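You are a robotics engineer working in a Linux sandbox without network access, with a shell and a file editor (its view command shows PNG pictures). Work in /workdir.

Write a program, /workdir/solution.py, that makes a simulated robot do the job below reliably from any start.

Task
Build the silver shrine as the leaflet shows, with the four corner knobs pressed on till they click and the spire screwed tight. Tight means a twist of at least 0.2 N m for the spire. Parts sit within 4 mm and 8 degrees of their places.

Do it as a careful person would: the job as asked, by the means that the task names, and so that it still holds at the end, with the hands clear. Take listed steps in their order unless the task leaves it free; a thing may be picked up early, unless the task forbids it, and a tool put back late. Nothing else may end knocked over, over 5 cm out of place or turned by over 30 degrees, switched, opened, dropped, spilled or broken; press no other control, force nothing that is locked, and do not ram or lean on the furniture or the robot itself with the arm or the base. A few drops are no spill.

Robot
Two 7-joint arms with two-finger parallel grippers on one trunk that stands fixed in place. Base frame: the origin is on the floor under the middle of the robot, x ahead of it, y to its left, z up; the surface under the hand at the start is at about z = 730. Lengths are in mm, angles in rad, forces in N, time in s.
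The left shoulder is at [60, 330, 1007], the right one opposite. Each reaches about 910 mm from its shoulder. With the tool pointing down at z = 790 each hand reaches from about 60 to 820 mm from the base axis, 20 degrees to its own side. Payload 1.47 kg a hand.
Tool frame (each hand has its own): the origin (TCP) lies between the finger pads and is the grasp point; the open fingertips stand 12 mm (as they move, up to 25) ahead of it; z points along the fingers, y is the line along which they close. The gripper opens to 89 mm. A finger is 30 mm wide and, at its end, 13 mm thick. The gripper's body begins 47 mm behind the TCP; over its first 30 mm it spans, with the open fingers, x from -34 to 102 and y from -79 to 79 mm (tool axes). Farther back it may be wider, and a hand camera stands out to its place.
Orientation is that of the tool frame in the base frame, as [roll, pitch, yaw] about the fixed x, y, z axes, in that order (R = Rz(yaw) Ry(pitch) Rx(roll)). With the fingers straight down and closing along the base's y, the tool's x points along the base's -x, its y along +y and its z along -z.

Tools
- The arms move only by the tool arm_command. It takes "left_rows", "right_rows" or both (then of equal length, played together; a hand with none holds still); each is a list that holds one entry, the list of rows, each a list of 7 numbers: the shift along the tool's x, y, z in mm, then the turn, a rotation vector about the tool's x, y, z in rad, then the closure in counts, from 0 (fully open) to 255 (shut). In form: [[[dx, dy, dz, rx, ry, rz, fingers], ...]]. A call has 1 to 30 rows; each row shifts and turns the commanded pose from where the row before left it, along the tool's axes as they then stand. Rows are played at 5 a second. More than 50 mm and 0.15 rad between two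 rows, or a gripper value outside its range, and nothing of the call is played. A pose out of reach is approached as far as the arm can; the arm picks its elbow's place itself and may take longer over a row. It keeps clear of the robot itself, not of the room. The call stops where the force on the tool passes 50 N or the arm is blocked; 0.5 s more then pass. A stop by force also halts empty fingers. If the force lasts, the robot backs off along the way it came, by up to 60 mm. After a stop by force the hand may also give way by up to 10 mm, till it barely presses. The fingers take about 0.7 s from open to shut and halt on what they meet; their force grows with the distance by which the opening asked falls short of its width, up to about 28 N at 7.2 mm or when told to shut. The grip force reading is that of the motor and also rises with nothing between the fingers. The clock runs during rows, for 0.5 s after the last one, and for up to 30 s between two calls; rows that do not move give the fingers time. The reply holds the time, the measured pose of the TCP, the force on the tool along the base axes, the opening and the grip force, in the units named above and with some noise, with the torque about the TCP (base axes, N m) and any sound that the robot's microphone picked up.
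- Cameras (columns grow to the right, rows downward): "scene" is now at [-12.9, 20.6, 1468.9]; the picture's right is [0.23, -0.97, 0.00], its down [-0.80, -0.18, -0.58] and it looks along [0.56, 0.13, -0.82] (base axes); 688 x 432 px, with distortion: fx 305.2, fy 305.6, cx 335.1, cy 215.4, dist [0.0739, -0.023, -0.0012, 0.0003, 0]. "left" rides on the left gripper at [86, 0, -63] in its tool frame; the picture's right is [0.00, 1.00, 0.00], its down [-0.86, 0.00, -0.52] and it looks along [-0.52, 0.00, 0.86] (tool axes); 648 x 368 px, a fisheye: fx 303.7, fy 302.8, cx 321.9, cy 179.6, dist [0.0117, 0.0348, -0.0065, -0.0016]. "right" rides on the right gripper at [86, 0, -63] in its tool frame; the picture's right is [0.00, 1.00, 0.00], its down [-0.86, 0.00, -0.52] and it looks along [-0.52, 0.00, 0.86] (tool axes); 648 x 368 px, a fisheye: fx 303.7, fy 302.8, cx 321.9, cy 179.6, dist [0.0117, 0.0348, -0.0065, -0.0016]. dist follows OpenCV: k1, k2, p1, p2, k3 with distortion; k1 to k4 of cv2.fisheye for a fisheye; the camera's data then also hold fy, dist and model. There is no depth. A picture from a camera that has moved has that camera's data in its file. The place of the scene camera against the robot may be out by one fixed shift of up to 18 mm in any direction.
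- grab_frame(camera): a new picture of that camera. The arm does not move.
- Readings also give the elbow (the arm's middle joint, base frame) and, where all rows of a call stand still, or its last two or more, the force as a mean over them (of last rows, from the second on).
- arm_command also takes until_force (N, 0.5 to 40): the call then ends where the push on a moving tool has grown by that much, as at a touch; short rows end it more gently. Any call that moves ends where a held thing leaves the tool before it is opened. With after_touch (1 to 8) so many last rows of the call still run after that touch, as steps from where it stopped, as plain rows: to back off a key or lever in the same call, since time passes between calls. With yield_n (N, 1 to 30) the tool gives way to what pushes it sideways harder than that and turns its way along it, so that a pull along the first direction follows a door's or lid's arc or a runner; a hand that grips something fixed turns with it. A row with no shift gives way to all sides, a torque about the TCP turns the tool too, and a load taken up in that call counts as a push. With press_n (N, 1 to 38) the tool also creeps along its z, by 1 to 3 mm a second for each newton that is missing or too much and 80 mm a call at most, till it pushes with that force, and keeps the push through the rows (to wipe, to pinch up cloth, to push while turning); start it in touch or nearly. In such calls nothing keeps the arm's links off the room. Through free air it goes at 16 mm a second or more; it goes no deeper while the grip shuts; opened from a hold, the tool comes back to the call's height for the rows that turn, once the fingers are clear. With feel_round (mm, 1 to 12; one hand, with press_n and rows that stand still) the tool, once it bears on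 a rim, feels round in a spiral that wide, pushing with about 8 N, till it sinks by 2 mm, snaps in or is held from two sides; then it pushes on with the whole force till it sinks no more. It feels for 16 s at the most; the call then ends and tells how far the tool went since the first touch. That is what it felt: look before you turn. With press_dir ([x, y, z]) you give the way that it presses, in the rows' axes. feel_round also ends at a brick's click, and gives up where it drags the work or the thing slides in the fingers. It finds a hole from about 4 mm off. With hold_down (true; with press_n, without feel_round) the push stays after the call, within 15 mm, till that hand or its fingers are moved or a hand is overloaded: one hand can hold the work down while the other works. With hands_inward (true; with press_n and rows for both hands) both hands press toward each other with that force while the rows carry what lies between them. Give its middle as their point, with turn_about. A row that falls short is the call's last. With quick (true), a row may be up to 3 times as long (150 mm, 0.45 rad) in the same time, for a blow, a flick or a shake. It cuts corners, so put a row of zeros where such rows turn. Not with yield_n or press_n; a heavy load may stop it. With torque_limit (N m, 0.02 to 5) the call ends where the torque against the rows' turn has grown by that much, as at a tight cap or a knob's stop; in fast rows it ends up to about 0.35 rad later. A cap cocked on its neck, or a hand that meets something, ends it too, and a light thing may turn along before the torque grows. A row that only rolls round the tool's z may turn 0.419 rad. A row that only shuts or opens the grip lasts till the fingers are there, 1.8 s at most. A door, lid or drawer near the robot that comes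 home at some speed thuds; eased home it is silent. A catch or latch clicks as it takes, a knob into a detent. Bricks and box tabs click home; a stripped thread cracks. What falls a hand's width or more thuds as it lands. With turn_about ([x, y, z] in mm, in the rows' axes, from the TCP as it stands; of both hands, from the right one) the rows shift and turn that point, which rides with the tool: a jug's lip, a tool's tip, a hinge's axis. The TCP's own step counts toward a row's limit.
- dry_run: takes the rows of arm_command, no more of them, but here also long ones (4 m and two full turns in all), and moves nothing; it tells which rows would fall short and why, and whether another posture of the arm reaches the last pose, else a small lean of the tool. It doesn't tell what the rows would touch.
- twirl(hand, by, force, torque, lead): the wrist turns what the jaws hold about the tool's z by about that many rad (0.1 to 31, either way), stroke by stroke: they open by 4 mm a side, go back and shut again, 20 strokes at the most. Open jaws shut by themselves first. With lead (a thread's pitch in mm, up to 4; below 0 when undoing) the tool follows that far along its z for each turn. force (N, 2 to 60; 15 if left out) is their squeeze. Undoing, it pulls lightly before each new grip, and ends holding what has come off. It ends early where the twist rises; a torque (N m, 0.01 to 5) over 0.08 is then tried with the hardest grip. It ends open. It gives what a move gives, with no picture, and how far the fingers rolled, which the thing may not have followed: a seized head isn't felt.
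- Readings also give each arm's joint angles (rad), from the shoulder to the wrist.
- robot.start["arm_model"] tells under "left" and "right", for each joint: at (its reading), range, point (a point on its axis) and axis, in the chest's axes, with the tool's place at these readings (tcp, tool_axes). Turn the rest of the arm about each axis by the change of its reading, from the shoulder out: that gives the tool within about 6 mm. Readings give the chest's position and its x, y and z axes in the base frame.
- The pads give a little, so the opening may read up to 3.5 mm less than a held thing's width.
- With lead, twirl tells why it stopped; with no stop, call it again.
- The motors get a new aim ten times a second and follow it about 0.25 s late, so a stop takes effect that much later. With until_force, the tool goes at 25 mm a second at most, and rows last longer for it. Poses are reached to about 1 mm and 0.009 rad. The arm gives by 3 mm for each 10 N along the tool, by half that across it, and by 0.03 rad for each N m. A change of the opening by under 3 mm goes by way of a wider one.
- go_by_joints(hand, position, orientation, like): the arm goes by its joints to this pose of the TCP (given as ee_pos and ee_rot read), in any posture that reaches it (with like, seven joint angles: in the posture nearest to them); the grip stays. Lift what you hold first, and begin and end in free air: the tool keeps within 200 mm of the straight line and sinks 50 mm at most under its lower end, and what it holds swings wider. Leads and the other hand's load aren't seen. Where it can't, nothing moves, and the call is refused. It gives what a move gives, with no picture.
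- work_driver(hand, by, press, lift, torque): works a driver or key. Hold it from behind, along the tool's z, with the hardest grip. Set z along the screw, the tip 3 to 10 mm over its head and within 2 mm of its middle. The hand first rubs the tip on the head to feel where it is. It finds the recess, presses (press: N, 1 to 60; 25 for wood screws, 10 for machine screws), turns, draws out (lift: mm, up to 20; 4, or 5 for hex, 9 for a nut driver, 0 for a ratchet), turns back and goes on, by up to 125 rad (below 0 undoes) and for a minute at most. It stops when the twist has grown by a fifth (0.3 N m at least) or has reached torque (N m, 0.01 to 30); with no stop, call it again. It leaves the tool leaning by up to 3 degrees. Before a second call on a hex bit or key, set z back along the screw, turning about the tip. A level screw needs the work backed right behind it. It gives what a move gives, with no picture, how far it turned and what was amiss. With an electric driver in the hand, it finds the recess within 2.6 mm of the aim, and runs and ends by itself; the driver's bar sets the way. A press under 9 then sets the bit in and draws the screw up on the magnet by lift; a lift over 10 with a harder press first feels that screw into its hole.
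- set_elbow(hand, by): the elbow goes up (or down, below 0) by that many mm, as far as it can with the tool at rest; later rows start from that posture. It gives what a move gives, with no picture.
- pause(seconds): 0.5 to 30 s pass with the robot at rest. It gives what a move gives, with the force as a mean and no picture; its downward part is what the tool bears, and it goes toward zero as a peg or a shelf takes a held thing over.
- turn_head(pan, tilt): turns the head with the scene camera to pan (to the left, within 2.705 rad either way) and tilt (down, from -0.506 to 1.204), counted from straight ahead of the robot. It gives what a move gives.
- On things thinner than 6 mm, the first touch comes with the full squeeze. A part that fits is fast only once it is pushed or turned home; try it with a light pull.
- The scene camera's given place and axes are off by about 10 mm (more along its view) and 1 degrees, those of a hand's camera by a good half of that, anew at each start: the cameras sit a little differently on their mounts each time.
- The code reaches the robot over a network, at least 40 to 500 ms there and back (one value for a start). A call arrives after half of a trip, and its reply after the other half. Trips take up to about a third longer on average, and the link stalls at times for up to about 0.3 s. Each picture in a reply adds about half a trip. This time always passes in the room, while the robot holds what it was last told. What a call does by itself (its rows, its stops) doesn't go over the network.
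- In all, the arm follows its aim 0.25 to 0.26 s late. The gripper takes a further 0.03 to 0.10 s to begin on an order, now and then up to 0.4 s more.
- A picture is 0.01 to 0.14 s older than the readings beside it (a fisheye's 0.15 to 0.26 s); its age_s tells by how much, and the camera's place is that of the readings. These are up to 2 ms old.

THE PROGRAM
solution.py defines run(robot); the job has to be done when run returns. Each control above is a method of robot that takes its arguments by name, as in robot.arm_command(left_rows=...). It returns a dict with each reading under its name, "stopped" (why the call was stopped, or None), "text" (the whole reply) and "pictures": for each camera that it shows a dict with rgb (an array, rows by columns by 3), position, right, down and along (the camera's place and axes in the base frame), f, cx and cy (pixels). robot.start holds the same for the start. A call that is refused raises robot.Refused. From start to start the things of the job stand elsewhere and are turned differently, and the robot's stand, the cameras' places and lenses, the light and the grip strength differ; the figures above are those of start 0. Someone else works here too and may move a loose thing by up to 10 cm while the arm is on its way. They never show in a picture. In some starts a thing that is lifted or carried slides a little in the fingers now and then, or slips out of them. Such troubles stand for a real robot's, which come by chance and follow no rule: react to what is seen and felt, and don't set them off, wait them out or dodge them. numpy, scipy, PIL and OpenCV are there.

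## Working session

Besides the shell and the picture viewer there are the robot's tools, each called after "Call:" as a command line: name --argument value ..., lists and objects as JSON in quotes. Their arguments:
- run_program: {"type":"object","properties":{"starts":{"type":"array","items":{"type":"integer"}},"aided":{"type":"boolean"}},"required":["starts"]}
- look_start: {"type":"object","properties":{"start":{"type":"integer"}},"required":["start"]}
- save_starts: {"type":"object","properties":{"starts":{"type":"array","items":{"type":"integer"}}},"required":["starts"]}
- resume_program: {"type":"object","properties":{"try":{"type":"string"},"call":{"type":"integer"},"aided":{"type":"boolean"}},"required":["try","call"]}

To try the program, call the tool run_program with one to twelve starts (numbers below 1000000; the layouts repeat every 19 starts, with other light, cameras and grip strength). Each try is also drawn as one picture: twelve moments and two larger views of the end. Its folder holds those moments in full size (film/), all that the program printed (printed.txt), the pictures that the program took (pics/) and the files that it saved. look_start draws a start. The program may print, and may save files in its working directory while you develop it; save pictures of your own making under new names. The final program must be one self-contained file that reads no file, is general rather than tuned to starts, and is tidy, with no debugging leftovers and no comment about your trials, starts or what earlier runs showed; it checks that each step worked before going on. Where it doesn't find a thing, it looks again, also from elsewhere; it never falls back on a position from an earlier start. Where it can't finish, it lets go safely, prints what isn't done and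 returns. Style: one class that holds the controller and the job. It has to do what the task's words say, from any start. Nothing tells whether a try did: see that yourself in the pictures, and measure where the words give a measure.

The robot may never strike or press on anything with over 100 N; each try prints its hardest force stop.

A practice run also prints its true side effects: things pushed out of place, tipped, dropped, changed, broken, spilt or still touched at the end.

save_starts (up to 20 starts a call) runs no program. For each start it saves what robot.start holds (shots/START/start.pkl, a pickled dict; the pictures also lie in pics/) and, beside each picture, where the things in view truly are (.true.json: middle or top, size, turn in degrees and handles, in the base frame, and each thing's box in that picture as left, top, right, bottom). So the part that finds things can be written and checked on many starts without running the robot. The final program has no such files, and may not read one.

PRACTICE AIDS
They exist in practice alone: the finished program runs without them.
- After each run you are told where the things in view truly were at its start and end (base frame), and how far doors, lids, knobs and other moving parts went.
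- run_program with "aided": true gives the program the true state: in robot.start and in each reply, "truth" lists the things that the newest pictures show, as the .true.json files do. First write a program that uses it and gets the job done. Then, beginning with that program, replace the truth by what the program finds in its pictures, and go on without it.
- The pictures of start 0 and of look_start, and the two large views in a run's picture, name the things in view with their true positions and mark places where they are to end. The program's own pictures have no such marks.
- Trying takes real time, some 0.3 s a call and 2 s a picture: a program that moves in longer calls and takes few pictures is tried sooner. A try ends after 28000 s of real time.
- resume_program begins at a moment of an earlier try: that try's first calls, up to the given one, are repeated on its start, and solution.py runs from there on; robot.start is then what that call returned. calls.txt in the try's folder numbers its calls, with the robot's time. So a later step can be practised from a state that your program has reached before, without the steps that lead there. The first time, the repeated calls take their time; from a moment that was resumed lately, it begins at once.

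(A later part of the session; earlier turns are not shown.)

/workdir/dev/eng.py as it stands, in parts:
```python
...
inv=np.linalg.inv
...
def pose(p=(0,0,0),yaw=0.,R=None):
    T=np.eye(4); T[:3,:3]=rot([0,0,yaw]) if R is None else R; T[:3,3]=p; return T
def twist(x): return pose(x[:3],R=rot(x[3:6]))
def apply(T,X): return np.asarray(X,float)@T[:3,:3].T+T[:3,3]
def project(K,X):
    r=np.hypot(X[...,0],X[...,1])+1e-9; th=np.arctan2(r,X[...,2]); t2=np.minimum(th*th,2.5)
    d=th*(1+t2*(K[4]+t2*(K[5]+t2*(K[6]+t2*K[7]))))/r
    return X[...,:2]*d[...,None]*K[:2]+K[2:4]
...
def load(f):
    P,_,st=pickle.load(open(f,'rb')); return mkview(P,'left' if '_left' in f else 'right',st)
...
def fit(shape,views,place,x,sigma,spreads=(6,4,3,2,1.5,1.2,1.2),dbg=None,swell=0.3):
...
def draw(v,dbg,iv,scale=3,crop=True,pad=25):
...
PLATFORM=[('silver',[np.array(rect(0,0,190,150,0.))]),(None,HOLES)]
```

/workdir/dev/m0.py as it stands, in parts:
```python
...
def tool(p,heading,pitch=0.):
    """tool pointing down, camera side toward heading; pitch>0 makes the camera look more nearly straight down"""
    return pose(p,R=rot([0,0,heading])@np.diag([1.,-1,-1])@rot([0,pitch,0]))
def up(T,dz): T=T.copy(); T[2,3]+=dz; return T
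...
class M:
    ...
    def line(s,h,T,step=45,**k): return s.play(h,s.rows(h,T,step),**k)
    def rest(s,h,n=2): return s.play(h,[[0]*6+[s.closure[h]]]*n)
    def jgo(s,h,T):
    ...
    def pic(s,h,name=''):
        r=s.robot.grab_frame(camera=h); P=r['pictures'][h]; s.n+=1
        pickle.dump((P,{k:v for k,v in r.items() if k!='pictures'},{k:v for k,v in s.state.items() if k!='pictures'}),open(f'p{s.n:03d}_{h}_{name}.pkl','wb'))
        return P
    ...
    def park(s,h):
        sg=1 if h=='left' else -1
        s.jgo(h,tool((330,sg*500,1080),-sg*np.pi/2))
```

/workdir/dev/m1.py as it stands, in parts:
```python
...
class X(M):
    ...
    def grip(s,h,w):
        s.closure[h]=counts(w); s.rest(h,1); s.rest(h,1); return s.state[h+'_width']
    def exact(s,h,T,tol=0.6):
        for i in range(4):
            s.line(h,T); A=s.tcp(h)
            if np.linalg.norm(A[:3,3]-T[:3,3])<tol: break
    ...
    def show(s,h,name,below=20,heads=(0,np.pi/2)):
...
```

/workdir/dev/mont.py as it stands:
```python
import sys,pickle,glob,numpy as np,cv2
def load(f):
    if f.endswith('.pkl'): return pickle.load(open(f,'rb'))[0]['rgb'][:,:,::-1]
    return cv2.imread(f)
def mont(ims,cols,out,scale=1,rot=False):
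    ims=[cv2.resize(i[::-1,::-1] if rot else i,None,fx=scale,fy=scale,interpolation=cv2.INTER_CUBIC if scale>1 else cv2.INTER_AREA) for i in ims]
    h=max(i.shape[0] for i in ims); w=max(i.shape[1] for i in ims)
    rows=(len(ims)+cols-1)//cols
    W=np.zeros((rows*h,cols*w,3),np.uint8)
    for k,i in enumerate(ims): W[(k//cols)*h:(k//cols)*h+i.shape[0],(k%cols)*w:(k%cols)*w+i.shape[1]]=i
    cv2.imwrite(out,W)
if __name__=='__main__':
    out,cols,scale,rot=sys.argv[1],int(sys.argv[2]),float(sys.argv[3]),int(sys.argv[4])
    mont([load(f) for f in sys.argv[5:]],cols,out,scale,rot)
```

View /tmp/a.png

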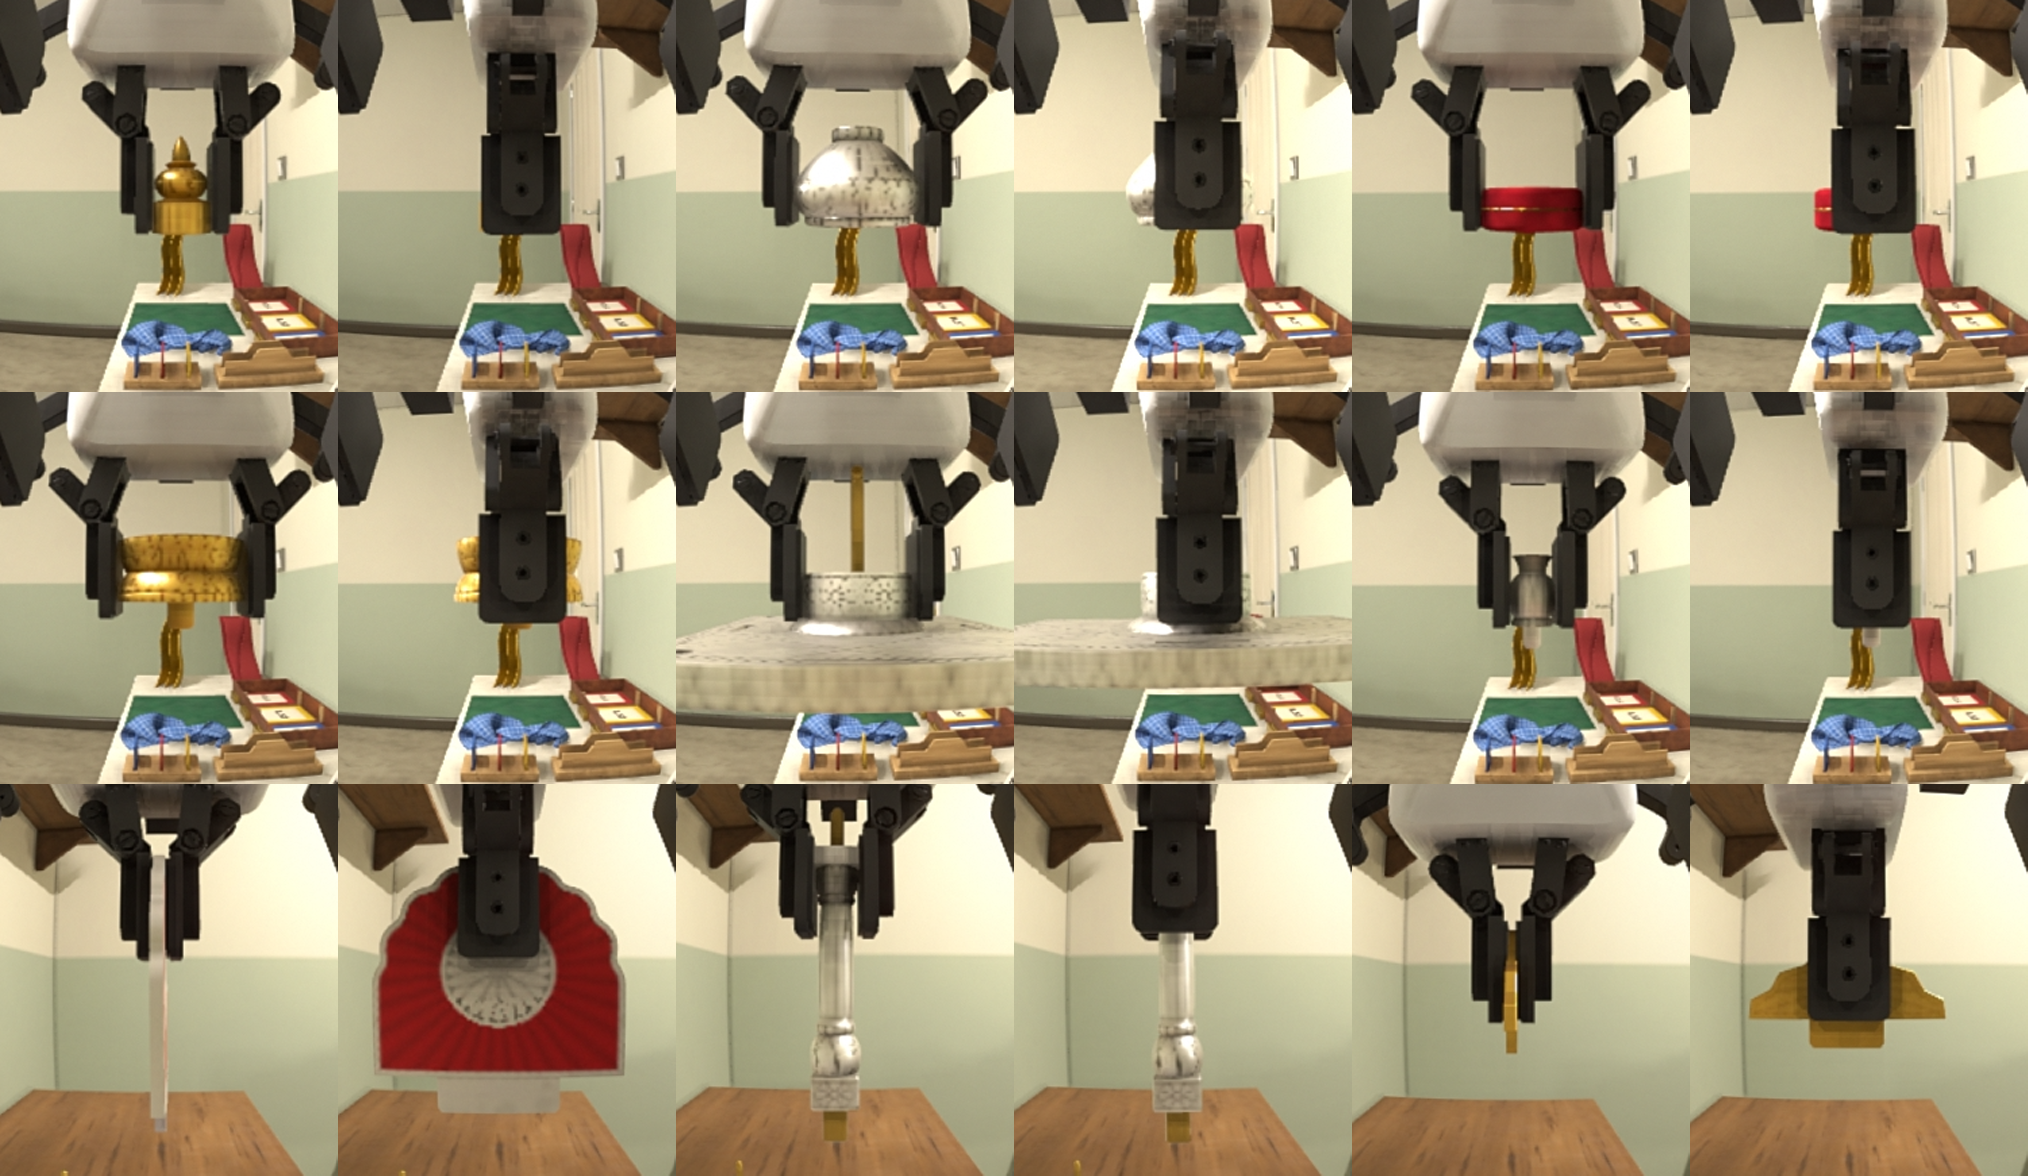

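```bash
cd /workdir && cat > dev/cal4.py <<'E'
import sys; sys.path.insert(0,'dev')
from eng import *
from mont import mont
V=[load(f) for f in sorted(glob.glob(f'data/e1/p*cal.pkl'))]
T0=pose((342,111,781),np.radians(-90))@pose((0,11,0))
out={}
for k,h in enumerate(('left','right')):
    W=[v for v in V if v.hand==h]; dbg={}
    f=fit(PLATFORM,W,lambda x,v:inv(v.given@twist(x[:6]))@T0@pose(x[6:9],x[9]),np.zeros(10),[10,10,10,.015,.015,.015,10,10,5,.05],(14,10,7,5,3,2,1.5,1.2,1.2),dbg)
    out[h]=f.x; print(h,f.x*[1,1,1,1e3,1e3,1e3,1,1,1,1e3],'%.2f'%f.score,f.swell); print(f.std*[1,1,1,1e3,1e3,1e3,1,1,1,1e3])
    print([round(np.sqrt(np.average(f.res[(f.I==i)&(abs(f.res)<1.5)]**2,weights=f.w[(f.I==i)&(abs(f.res)<1.5)])),2) for i in range(len(W))])
pickle.dump(out,open('data/cale1.pkl','wb'))
mont([draw(v,dbg,i,1,False) for i,v in enumerate(W)],3,'/tmp/a.png')
E
python3 dev/cal4.py
```

```text
left [-3.03 -1.   10.44 -5.05 -1.74  3.55 -1.13  0.21 -0.57  6.09] 0.37 [-0.05  0.06 -0.   -0.23 -0.12 -0.18 -0.12 -0.33 -0.38 -0.11  0.  ]
[0.15 0.21 0.23 0.54 0.59 0.83 0.03 0.03 0.23 0.93]
[np.float64(0.33), np.float64(0.37), np.float64(0.31), np.float64(0.42), np.float64(0.33), np.float64(0.32), np.float64(0.34), np.float64(0.3), np.float64(0.51), np.float64(0.33), np.float64(0.3)]
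right [ 5.78 -2.18 -6.73 -7.15 -5.93  1.97 -0.16  0.04 -1.44  6.27] 0.38 [-0.15 -0.09  0.    0.26 -0.08 -0.02 -0.12 -0.21  0.03 -0.12 -0.22]
[0.17 0.22 0.24 0.55 0.62 0.8  0.03 0.03 0.23 0.93]
[np.float64(0.27), np.float64(0.35), np.float64(0.29), np.float64(0.4), np.float64(0.28), np.float64(0.32), np.float64(0.27), np.float64(0.28), np.float64(0.26), np.float64(0.36), np.float64(0.33)]
```

View /tmp/a.png

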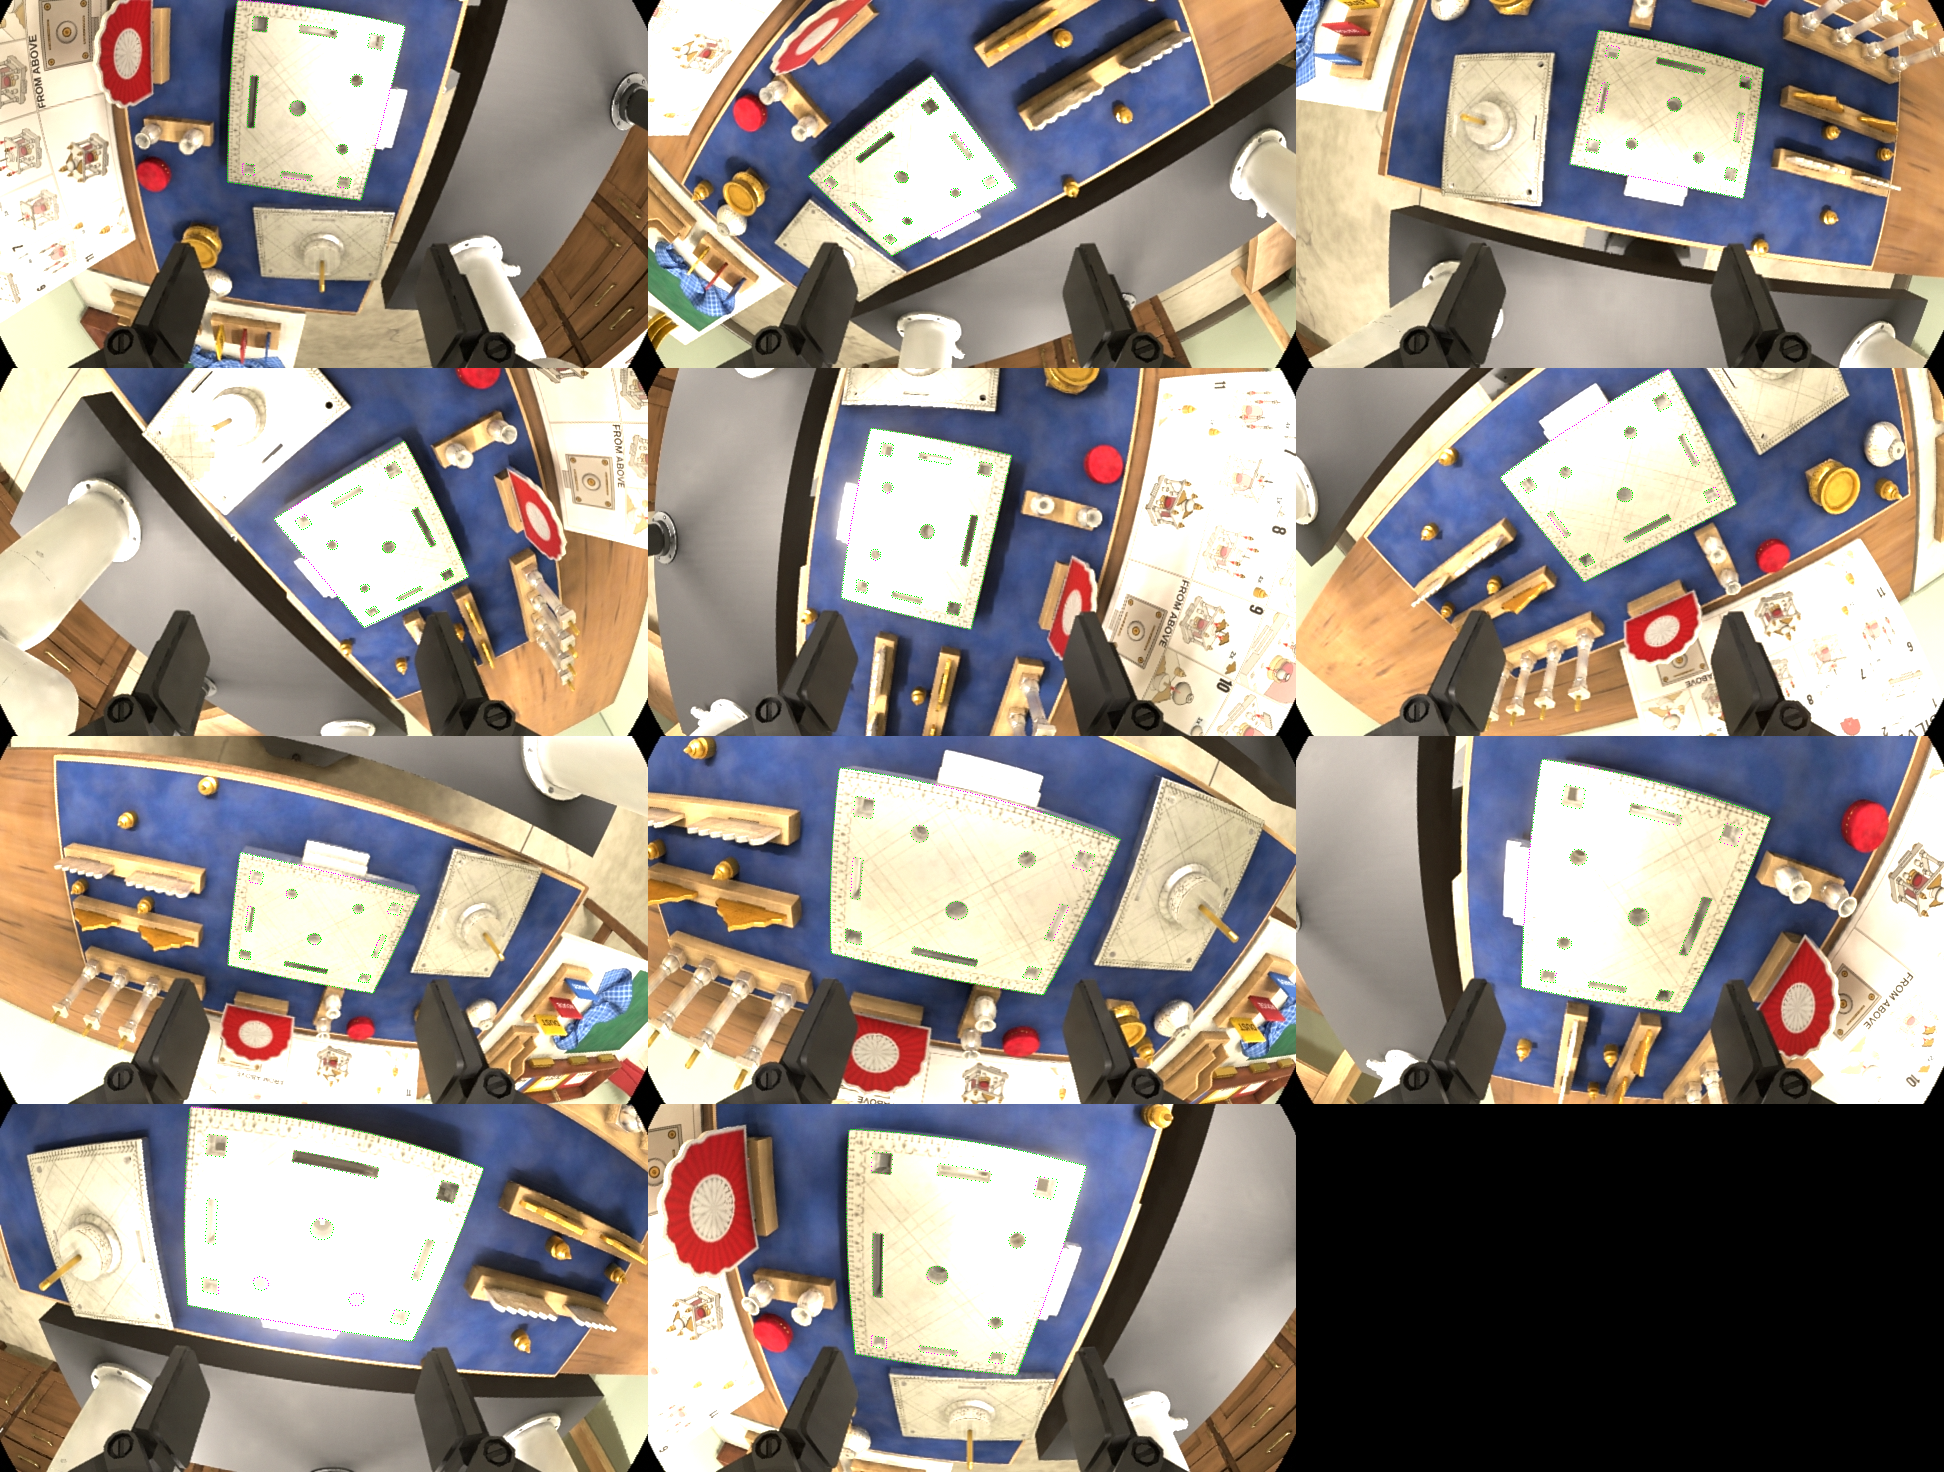

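```bash
cd /workdir && cat > dev/v2.py <<'E'
import sys; sys.path.insert(0,'dev')
from eng import *
from mont import mont
def tcp(st,h): return pose(st[h+'_ee_pos'],R=Rotation.from_euler('xyz',st[h+'_ee_rot']).as_matrix())
def ortho(v,T,ax,a0,a1,b0,b1,k=8,gain=1.2):
    a,b=np.meshgrid(np.arange(a0,a1,1/k),np.arange(b0,b1,1/k)); X=np.zeros(a.shape+(3,)); X[...,ax[0]]=a; X[...,ax[1]]=b
    uv=project(v.K,apply(inv(v.cam)@T,X)).astype(np.float32)
    im=np.clip(cv2.remap(v.rgb,uv[...,0],uv[...,1],cv2.INTER_CUBIC)*gain,0,255).astype(np.uint8)[:,:,::-1].copy()
    o=im.copy()
    for t in range(-200,200,5):
        c=(255,0,0) if t%10==0 else (255,255,0)
        cv2.line(o,(int((t-a0)*k),0),(int((t-a0)*k),9999),c,1); cv2.line(o,(0,int((t-b0)*k)),(9999,int((t-b0)*k)),c,1)
    im=cv2.addWeighted(o,.35,im,.65,0)
    for t in range(-200,200,10):
        cv2.putText(im,str(t),(int((t-a0)*k)-10,12),0,.45,(255,0,255),1); cv2.putText(im,str(t),(0,int((t-b0)*k)+4),0,.45,(255,0,255),1)
    return im
def getv(f,cal):
    v=load(f); v.cam=v.given@twist(cal[v.hand][:6]); return v
if __name__=='__main__':
    cal=pickle.load(open('data/cale1.pkl','rb')); ims=[]
    for n,ax,box_ in [(27,1,(-30,30,-25,35)),(33,1,(-35,35,-25,35)),(39,1,(-35,35,-25,35)),(45,1,(-35,35,-25,35)),(57,1,(-30,30,-20,40)),(51,1,(-35,35,-20,45))]:
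        v=getv(glob.glob(f'data/e1/p{n:03d}*')[0],cal); T=tcp(v.state,'left' if v.hand=='right' else 'right')
        ims.append(ortho(v,T,(ax,2),*box_,k=9))
    mont(ims,3,'/tmp/a.png'); ims=[]
    for n,ax,box_ in [(64,0,(-60,60,-25,100)),(69,1,(-20,20,-40,115)),(76,0,(-45,45,-20,45))]:
        v=getv(glob.glob(f'data/e1/p{n:03d}*')[0],cal); T=tcp(v.state,'left' if v.hand=='right' else 'right')
        ims.append(ortho(v,T,(ax,2),*box_,k=7))
    H=max(i.shape[0] for i in ims); cv2.imwrite('/tmp/b.png',np.hstack([np.pad(i,((0,H-i.shape[0]),(0,0),(0,0))) for i in ims]))
E
python3 dev/v2.py
```

```text
(no output)
```

View /tmp/a.png

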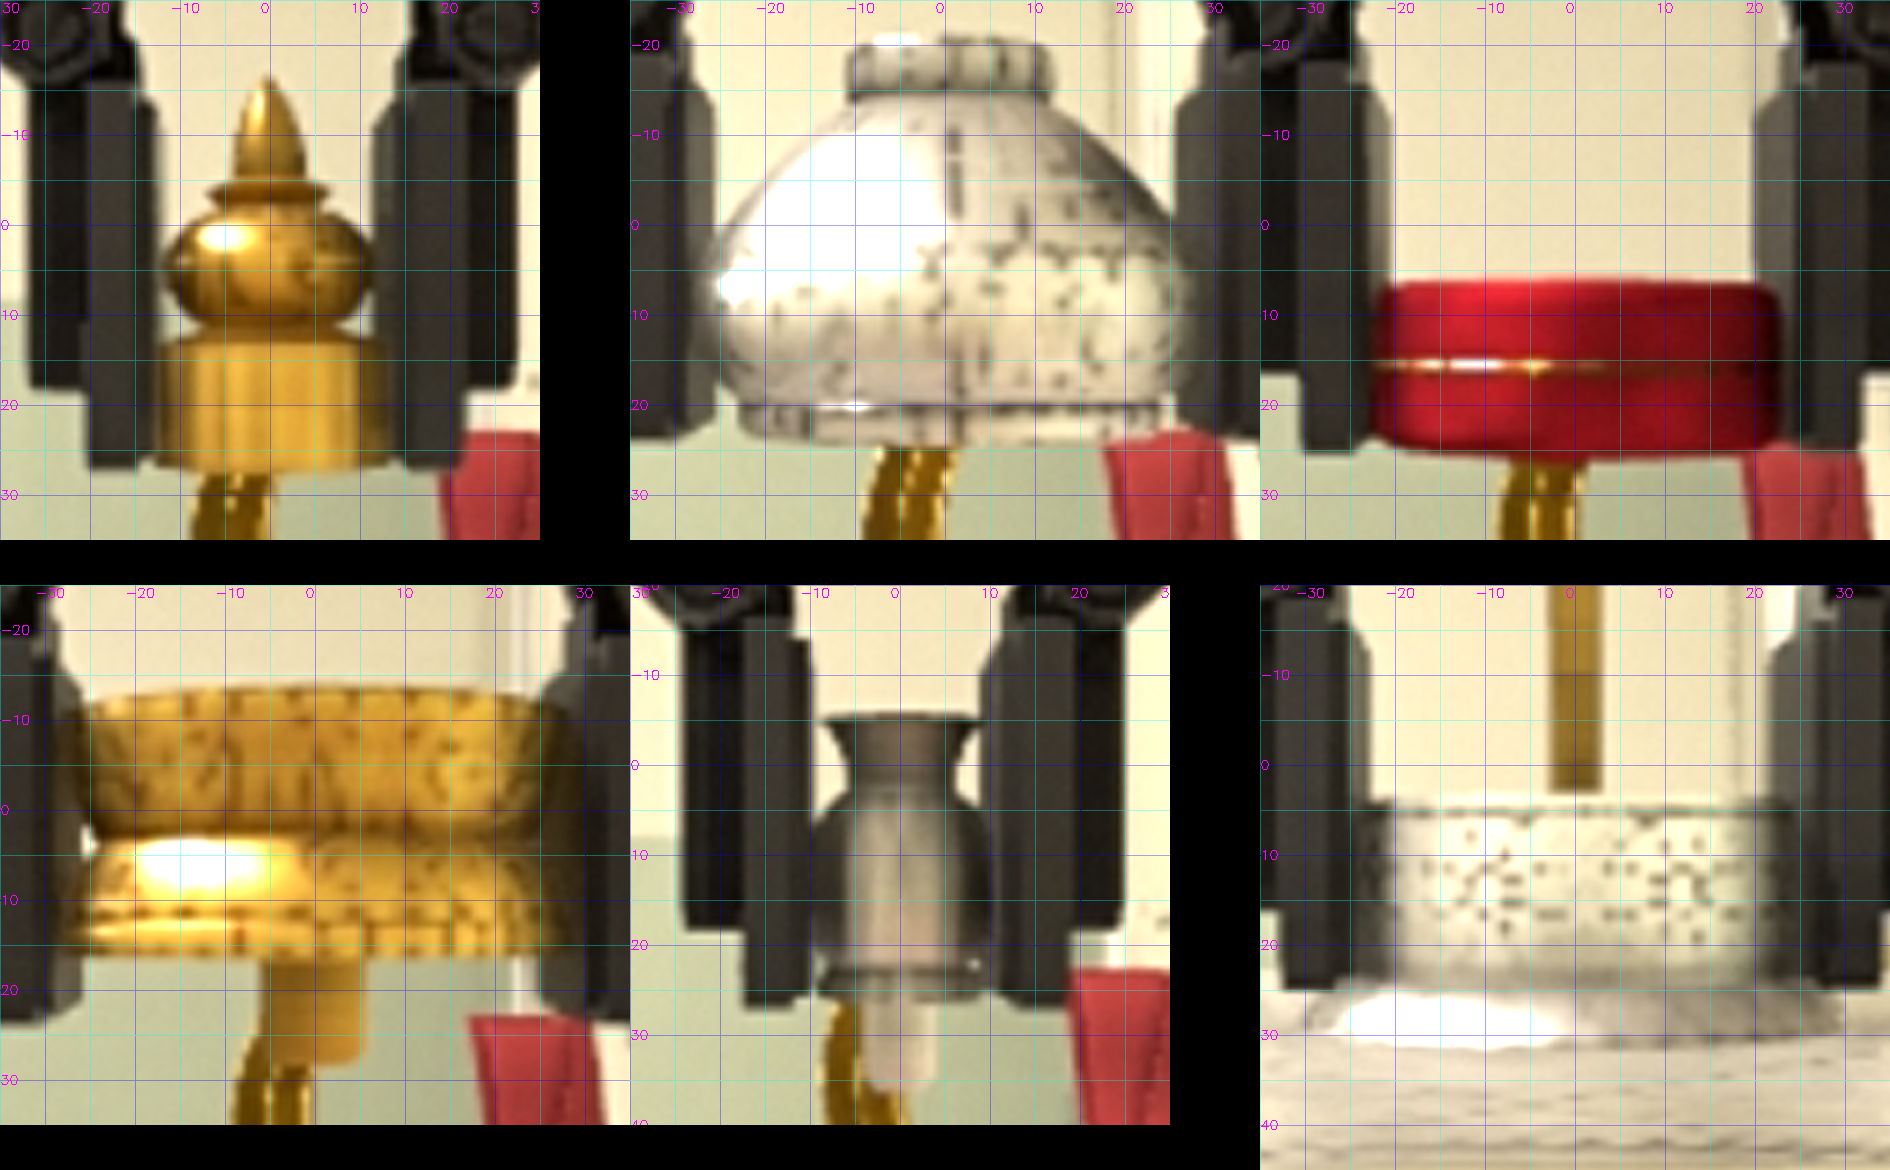

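View /tmp/b.png

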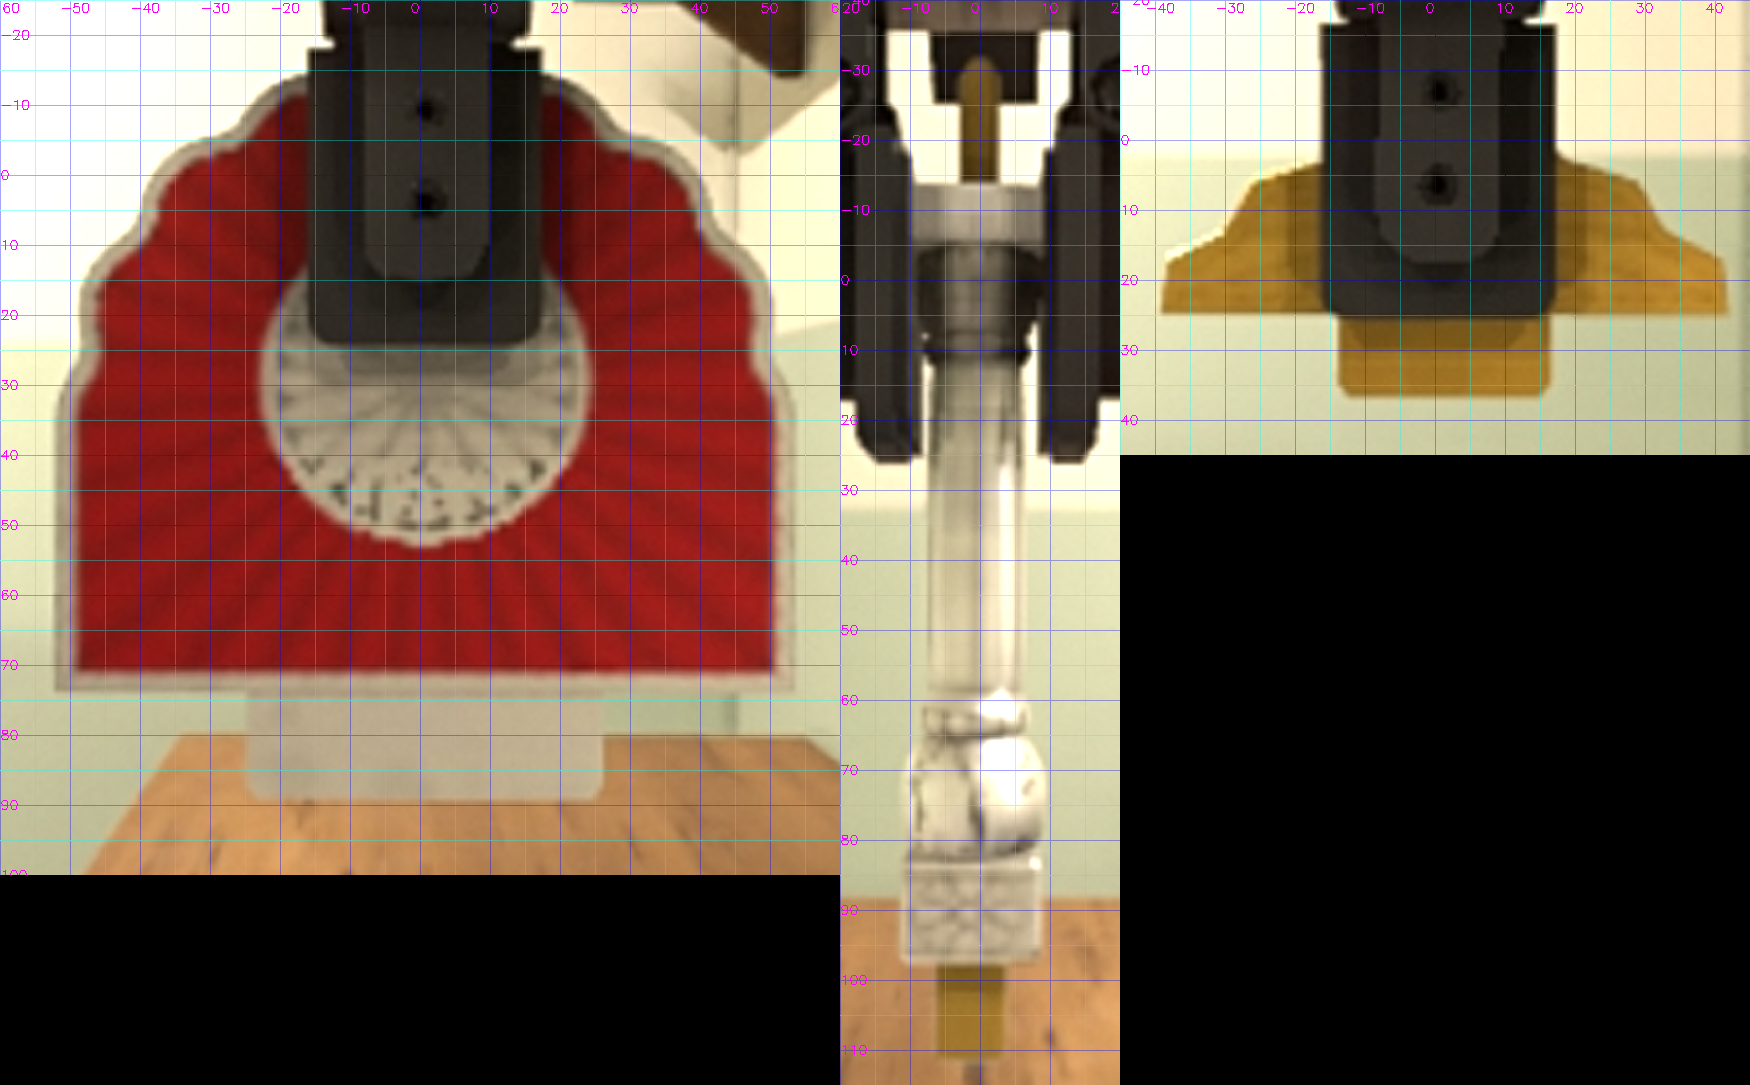

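```bash
cd /workdir && python3 - <<'E'
import sys; sys.path.insert(0,'dev')
from mont import *
fs=[f for n in ('spire','dome','cushion','seat','canopy','vase','arch','pillar','gable') for k in ('hover','held') for f in glob.glob(f'data/e1/*{n}-{k}.pkl')]
mont([load(f)[:,100:550].copy() for f in fs],4,'/tmp/a.png',1)
E
```

```text
(no output)
```

View /tmp/a.png

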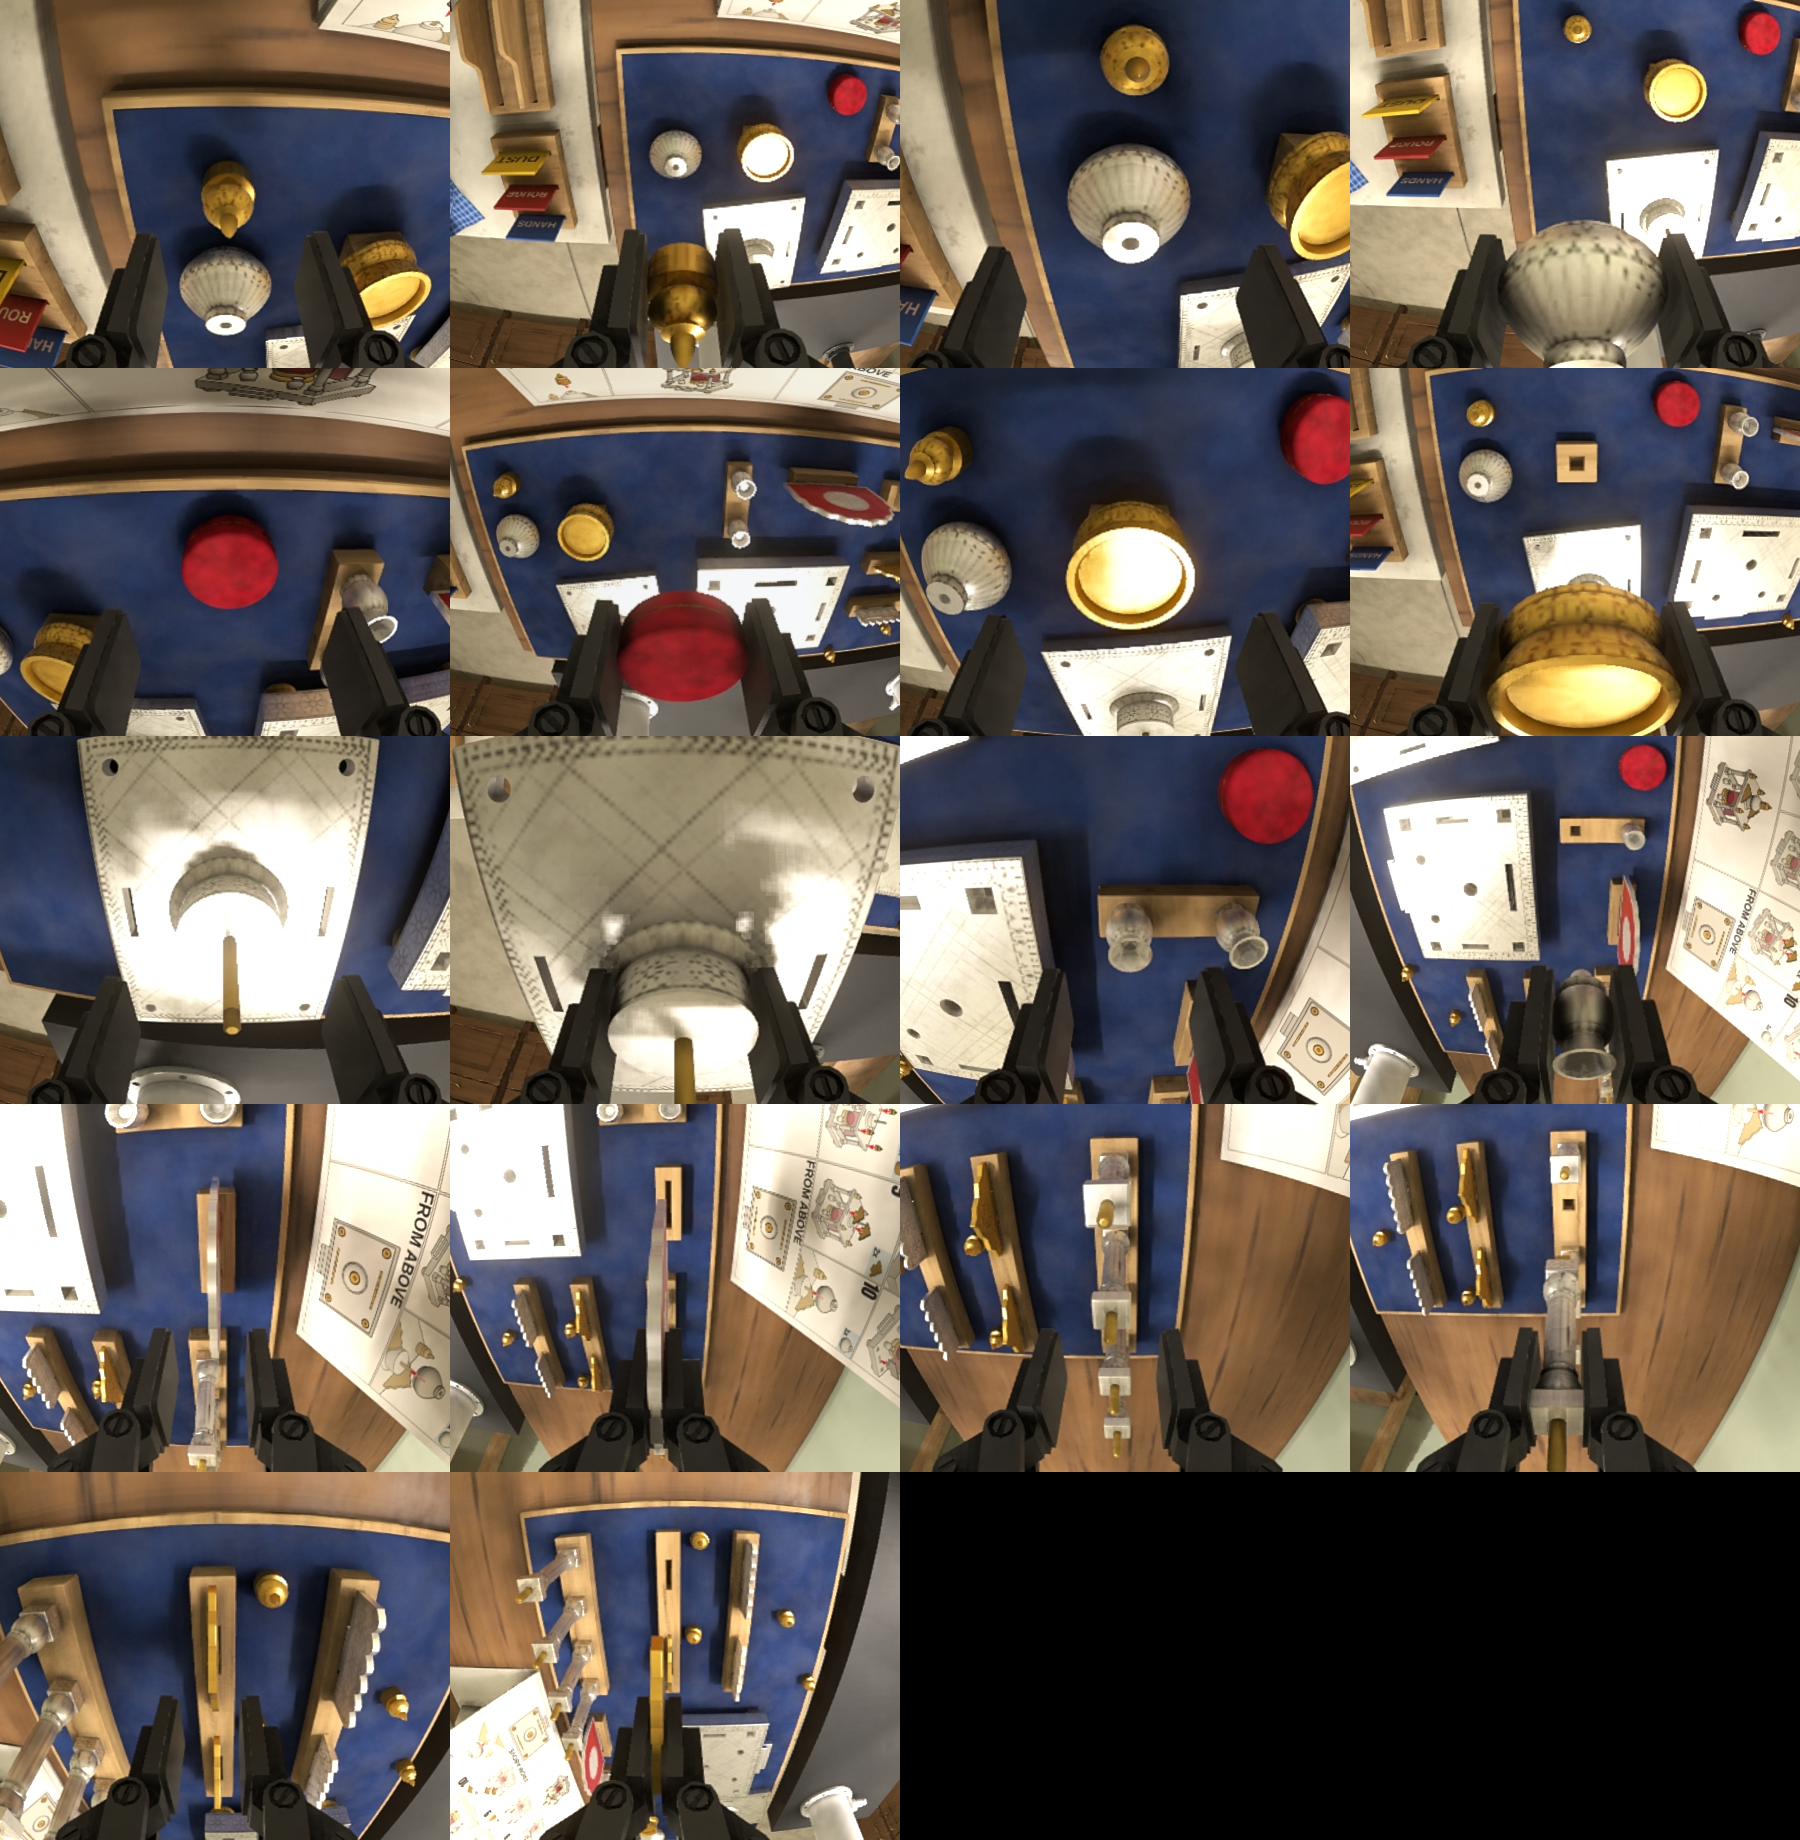

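```bash
cd /workdir && cat >> dev/m1.py <<'E'
def tip(w): return -29.1+np.sqrt(54.3**2-((w-18)/2)**2)
class Y(X):
    def say(s,h,n):
        r=s.state; print(n,h[0],np.round(r[h+'_ee_pos'],1),'F',r[h+'_force'],'M',r[h+'_moment'],'w',r[h+'_width'],r[h+'_grasp_force'],'t',r['t'],(r['stopped'] or '')[:70],{k:v for k,v in r.items() if 'sound' in k},[l for l in r['text'].split('\n') if 'ound' in l or 'click' in l or 'thud' in l])
    def take(s,h,p,a,w,tiph,name,wo=None):
        z=tiph+tip(w); T=tool((p[0],p[1],p[2]+z),a); s.jgo(h,tool((p[0],p[1],1050),a)); s.grip(h,wo or min(w+20,80))
        s.line(h,up(T,60)); s.exact(h,up(T,60)); s.pic(h,name+'-hover')
        s.line(h,up(T,8),step=15,until_force=6)
        if s.state['stopped']: s.say(h,name+' BLOCKED'); raise SystemExit
        s.exact(h,T); A=s.tcp(h)
        s.grip(h,0); s.say(h,name+' shut'); s.pic(h,name+'-shut')
        s.line(h,up(T,25),step=10,until_force=12); s.say(h,name+' lifted'); s.line(h,tool((p[0],p[1],1050),a)); s.rest(h); s.pic(h,name+'-held')
        return inv(A)@np.r_[p,1],w
    def put(s,h,p,a,g,depth,name,force=5,release=True):
        o,w=g; T=tool((0,0,0),a); T[:3,3]=np.array(p)-T[:3,:3]@o[:3]
        s.jgo(h,tool((T[0,3],T[1,3],1060),a)); s.line(h,up(T,depth+30)); s.line(h,up(T,depth+5),step=10); s.exact(h,up(T,depth+5),0.5); s.rest(h); s.pic(h,name+'-over')
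        s.line(h,up(T,-4),step=2,until_force=force); s.say(h,name+' in %.1f'%(s.tcp(h)[2,3]-T[2,3]))
        s.pic(h,name+'-in')
        if release: s.free(h,w)
        return T
    def free(s,h,w):
        s.grip(h,w+10); T=s.tcp(h); s.line(h,up(T,50),step=10); s.line(h,up(T,max(60,1060-T[2,3])))
E
cat > dev/e2.py <<'E'
def run(robot):
    m=Y(robot)
    m.park('left'); m.park('right')
    T0=pose((342,111,781),np.radians(-90))@pose((0,11,0))
    P={'left':T0@pose((-1.13,.21,-.57),.0061),'right':T0@pose((-.16,.04,-1.44),.0063)}
    at=lambda h,x,y,z=0:(P[h]@[x,y,z,1])[:3]
    H=np.pi/2; e=0.0062; L,R='left','right'
    g=m.take(R,(524,67,765),H,4,50,'arch'); m.put(R,at(R,0,52),H+e,g,15,'arch'); m.park(R)
    g=m.take(L,(472,327,760),0,56,2,'seat'); m.put(L,at(L,0,8),np.pi+e,g,11,'seat')
    g=m.take(L,(538,230,745),0,45,7,'cushion'); m.put(L,at(L,0,8,23),np.pi+e,g,6,'cushion')
    for x,X in ((471,-36),(525,36)):
        g=m.take(L,(x,165,760),0,22,3,'vase'); m.put(L,at(L,X,-42),np.pi+e,g,11,'vase')
    m.park(L)
    for y,X in ((-74,-75),(-184,75)):
        g=m.take(R,(334.5,y,762),-H,4,8,'rail')
        if X>0: m.show(R,'rail',10,(H,))
        m.put(R,at(R,X,0),np.pi+e,g,12,'rail')
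    for y,X,Yy in ((-43,-75,52),(-98,-75,-52),(-153,75,52),(-208,75,-52)):
        g=m.take(R,(514.7,y,763),-H,19,88,'pillar'); m.put(R,at(R,X,Yy),e,g,13,'pillar')
    m.park(R)
    print(robot.grab_frame(camera='scene')['truth'])
    g=m.take(L,(304,311,745),np.radians(7),48,19,'canopy',68)
    m.put(L,at(L,0,0,110),-H+e,g,17,'canopy'); m.park(L)
    print(robot.grab_frame(camera='scene')['truth'])
    g=m.take(R,(278,-130,745),0,20,2,'knob',40)
    m.show(R,'knob',10,(0,))
    T=m.put(R,at(R,75,-52,120),-H,g,12,'knob',3,False)
    for f in (3,3,3,3,5,5):
        m.line(R,up(m.tcp(R),-8),step=1,until_force=f); m.say(R,'press %.1f'%(m.tcp(R)[2,3]-T[2,3])); print(m.state['text'][-300:])
        if m.state['right_force'][2]>25: break
    m.free(R,20); m.park(R)
E
cat dev/m0.py dev/m1.py dev/e2.py > solution.py
```

```text
(no output)
```

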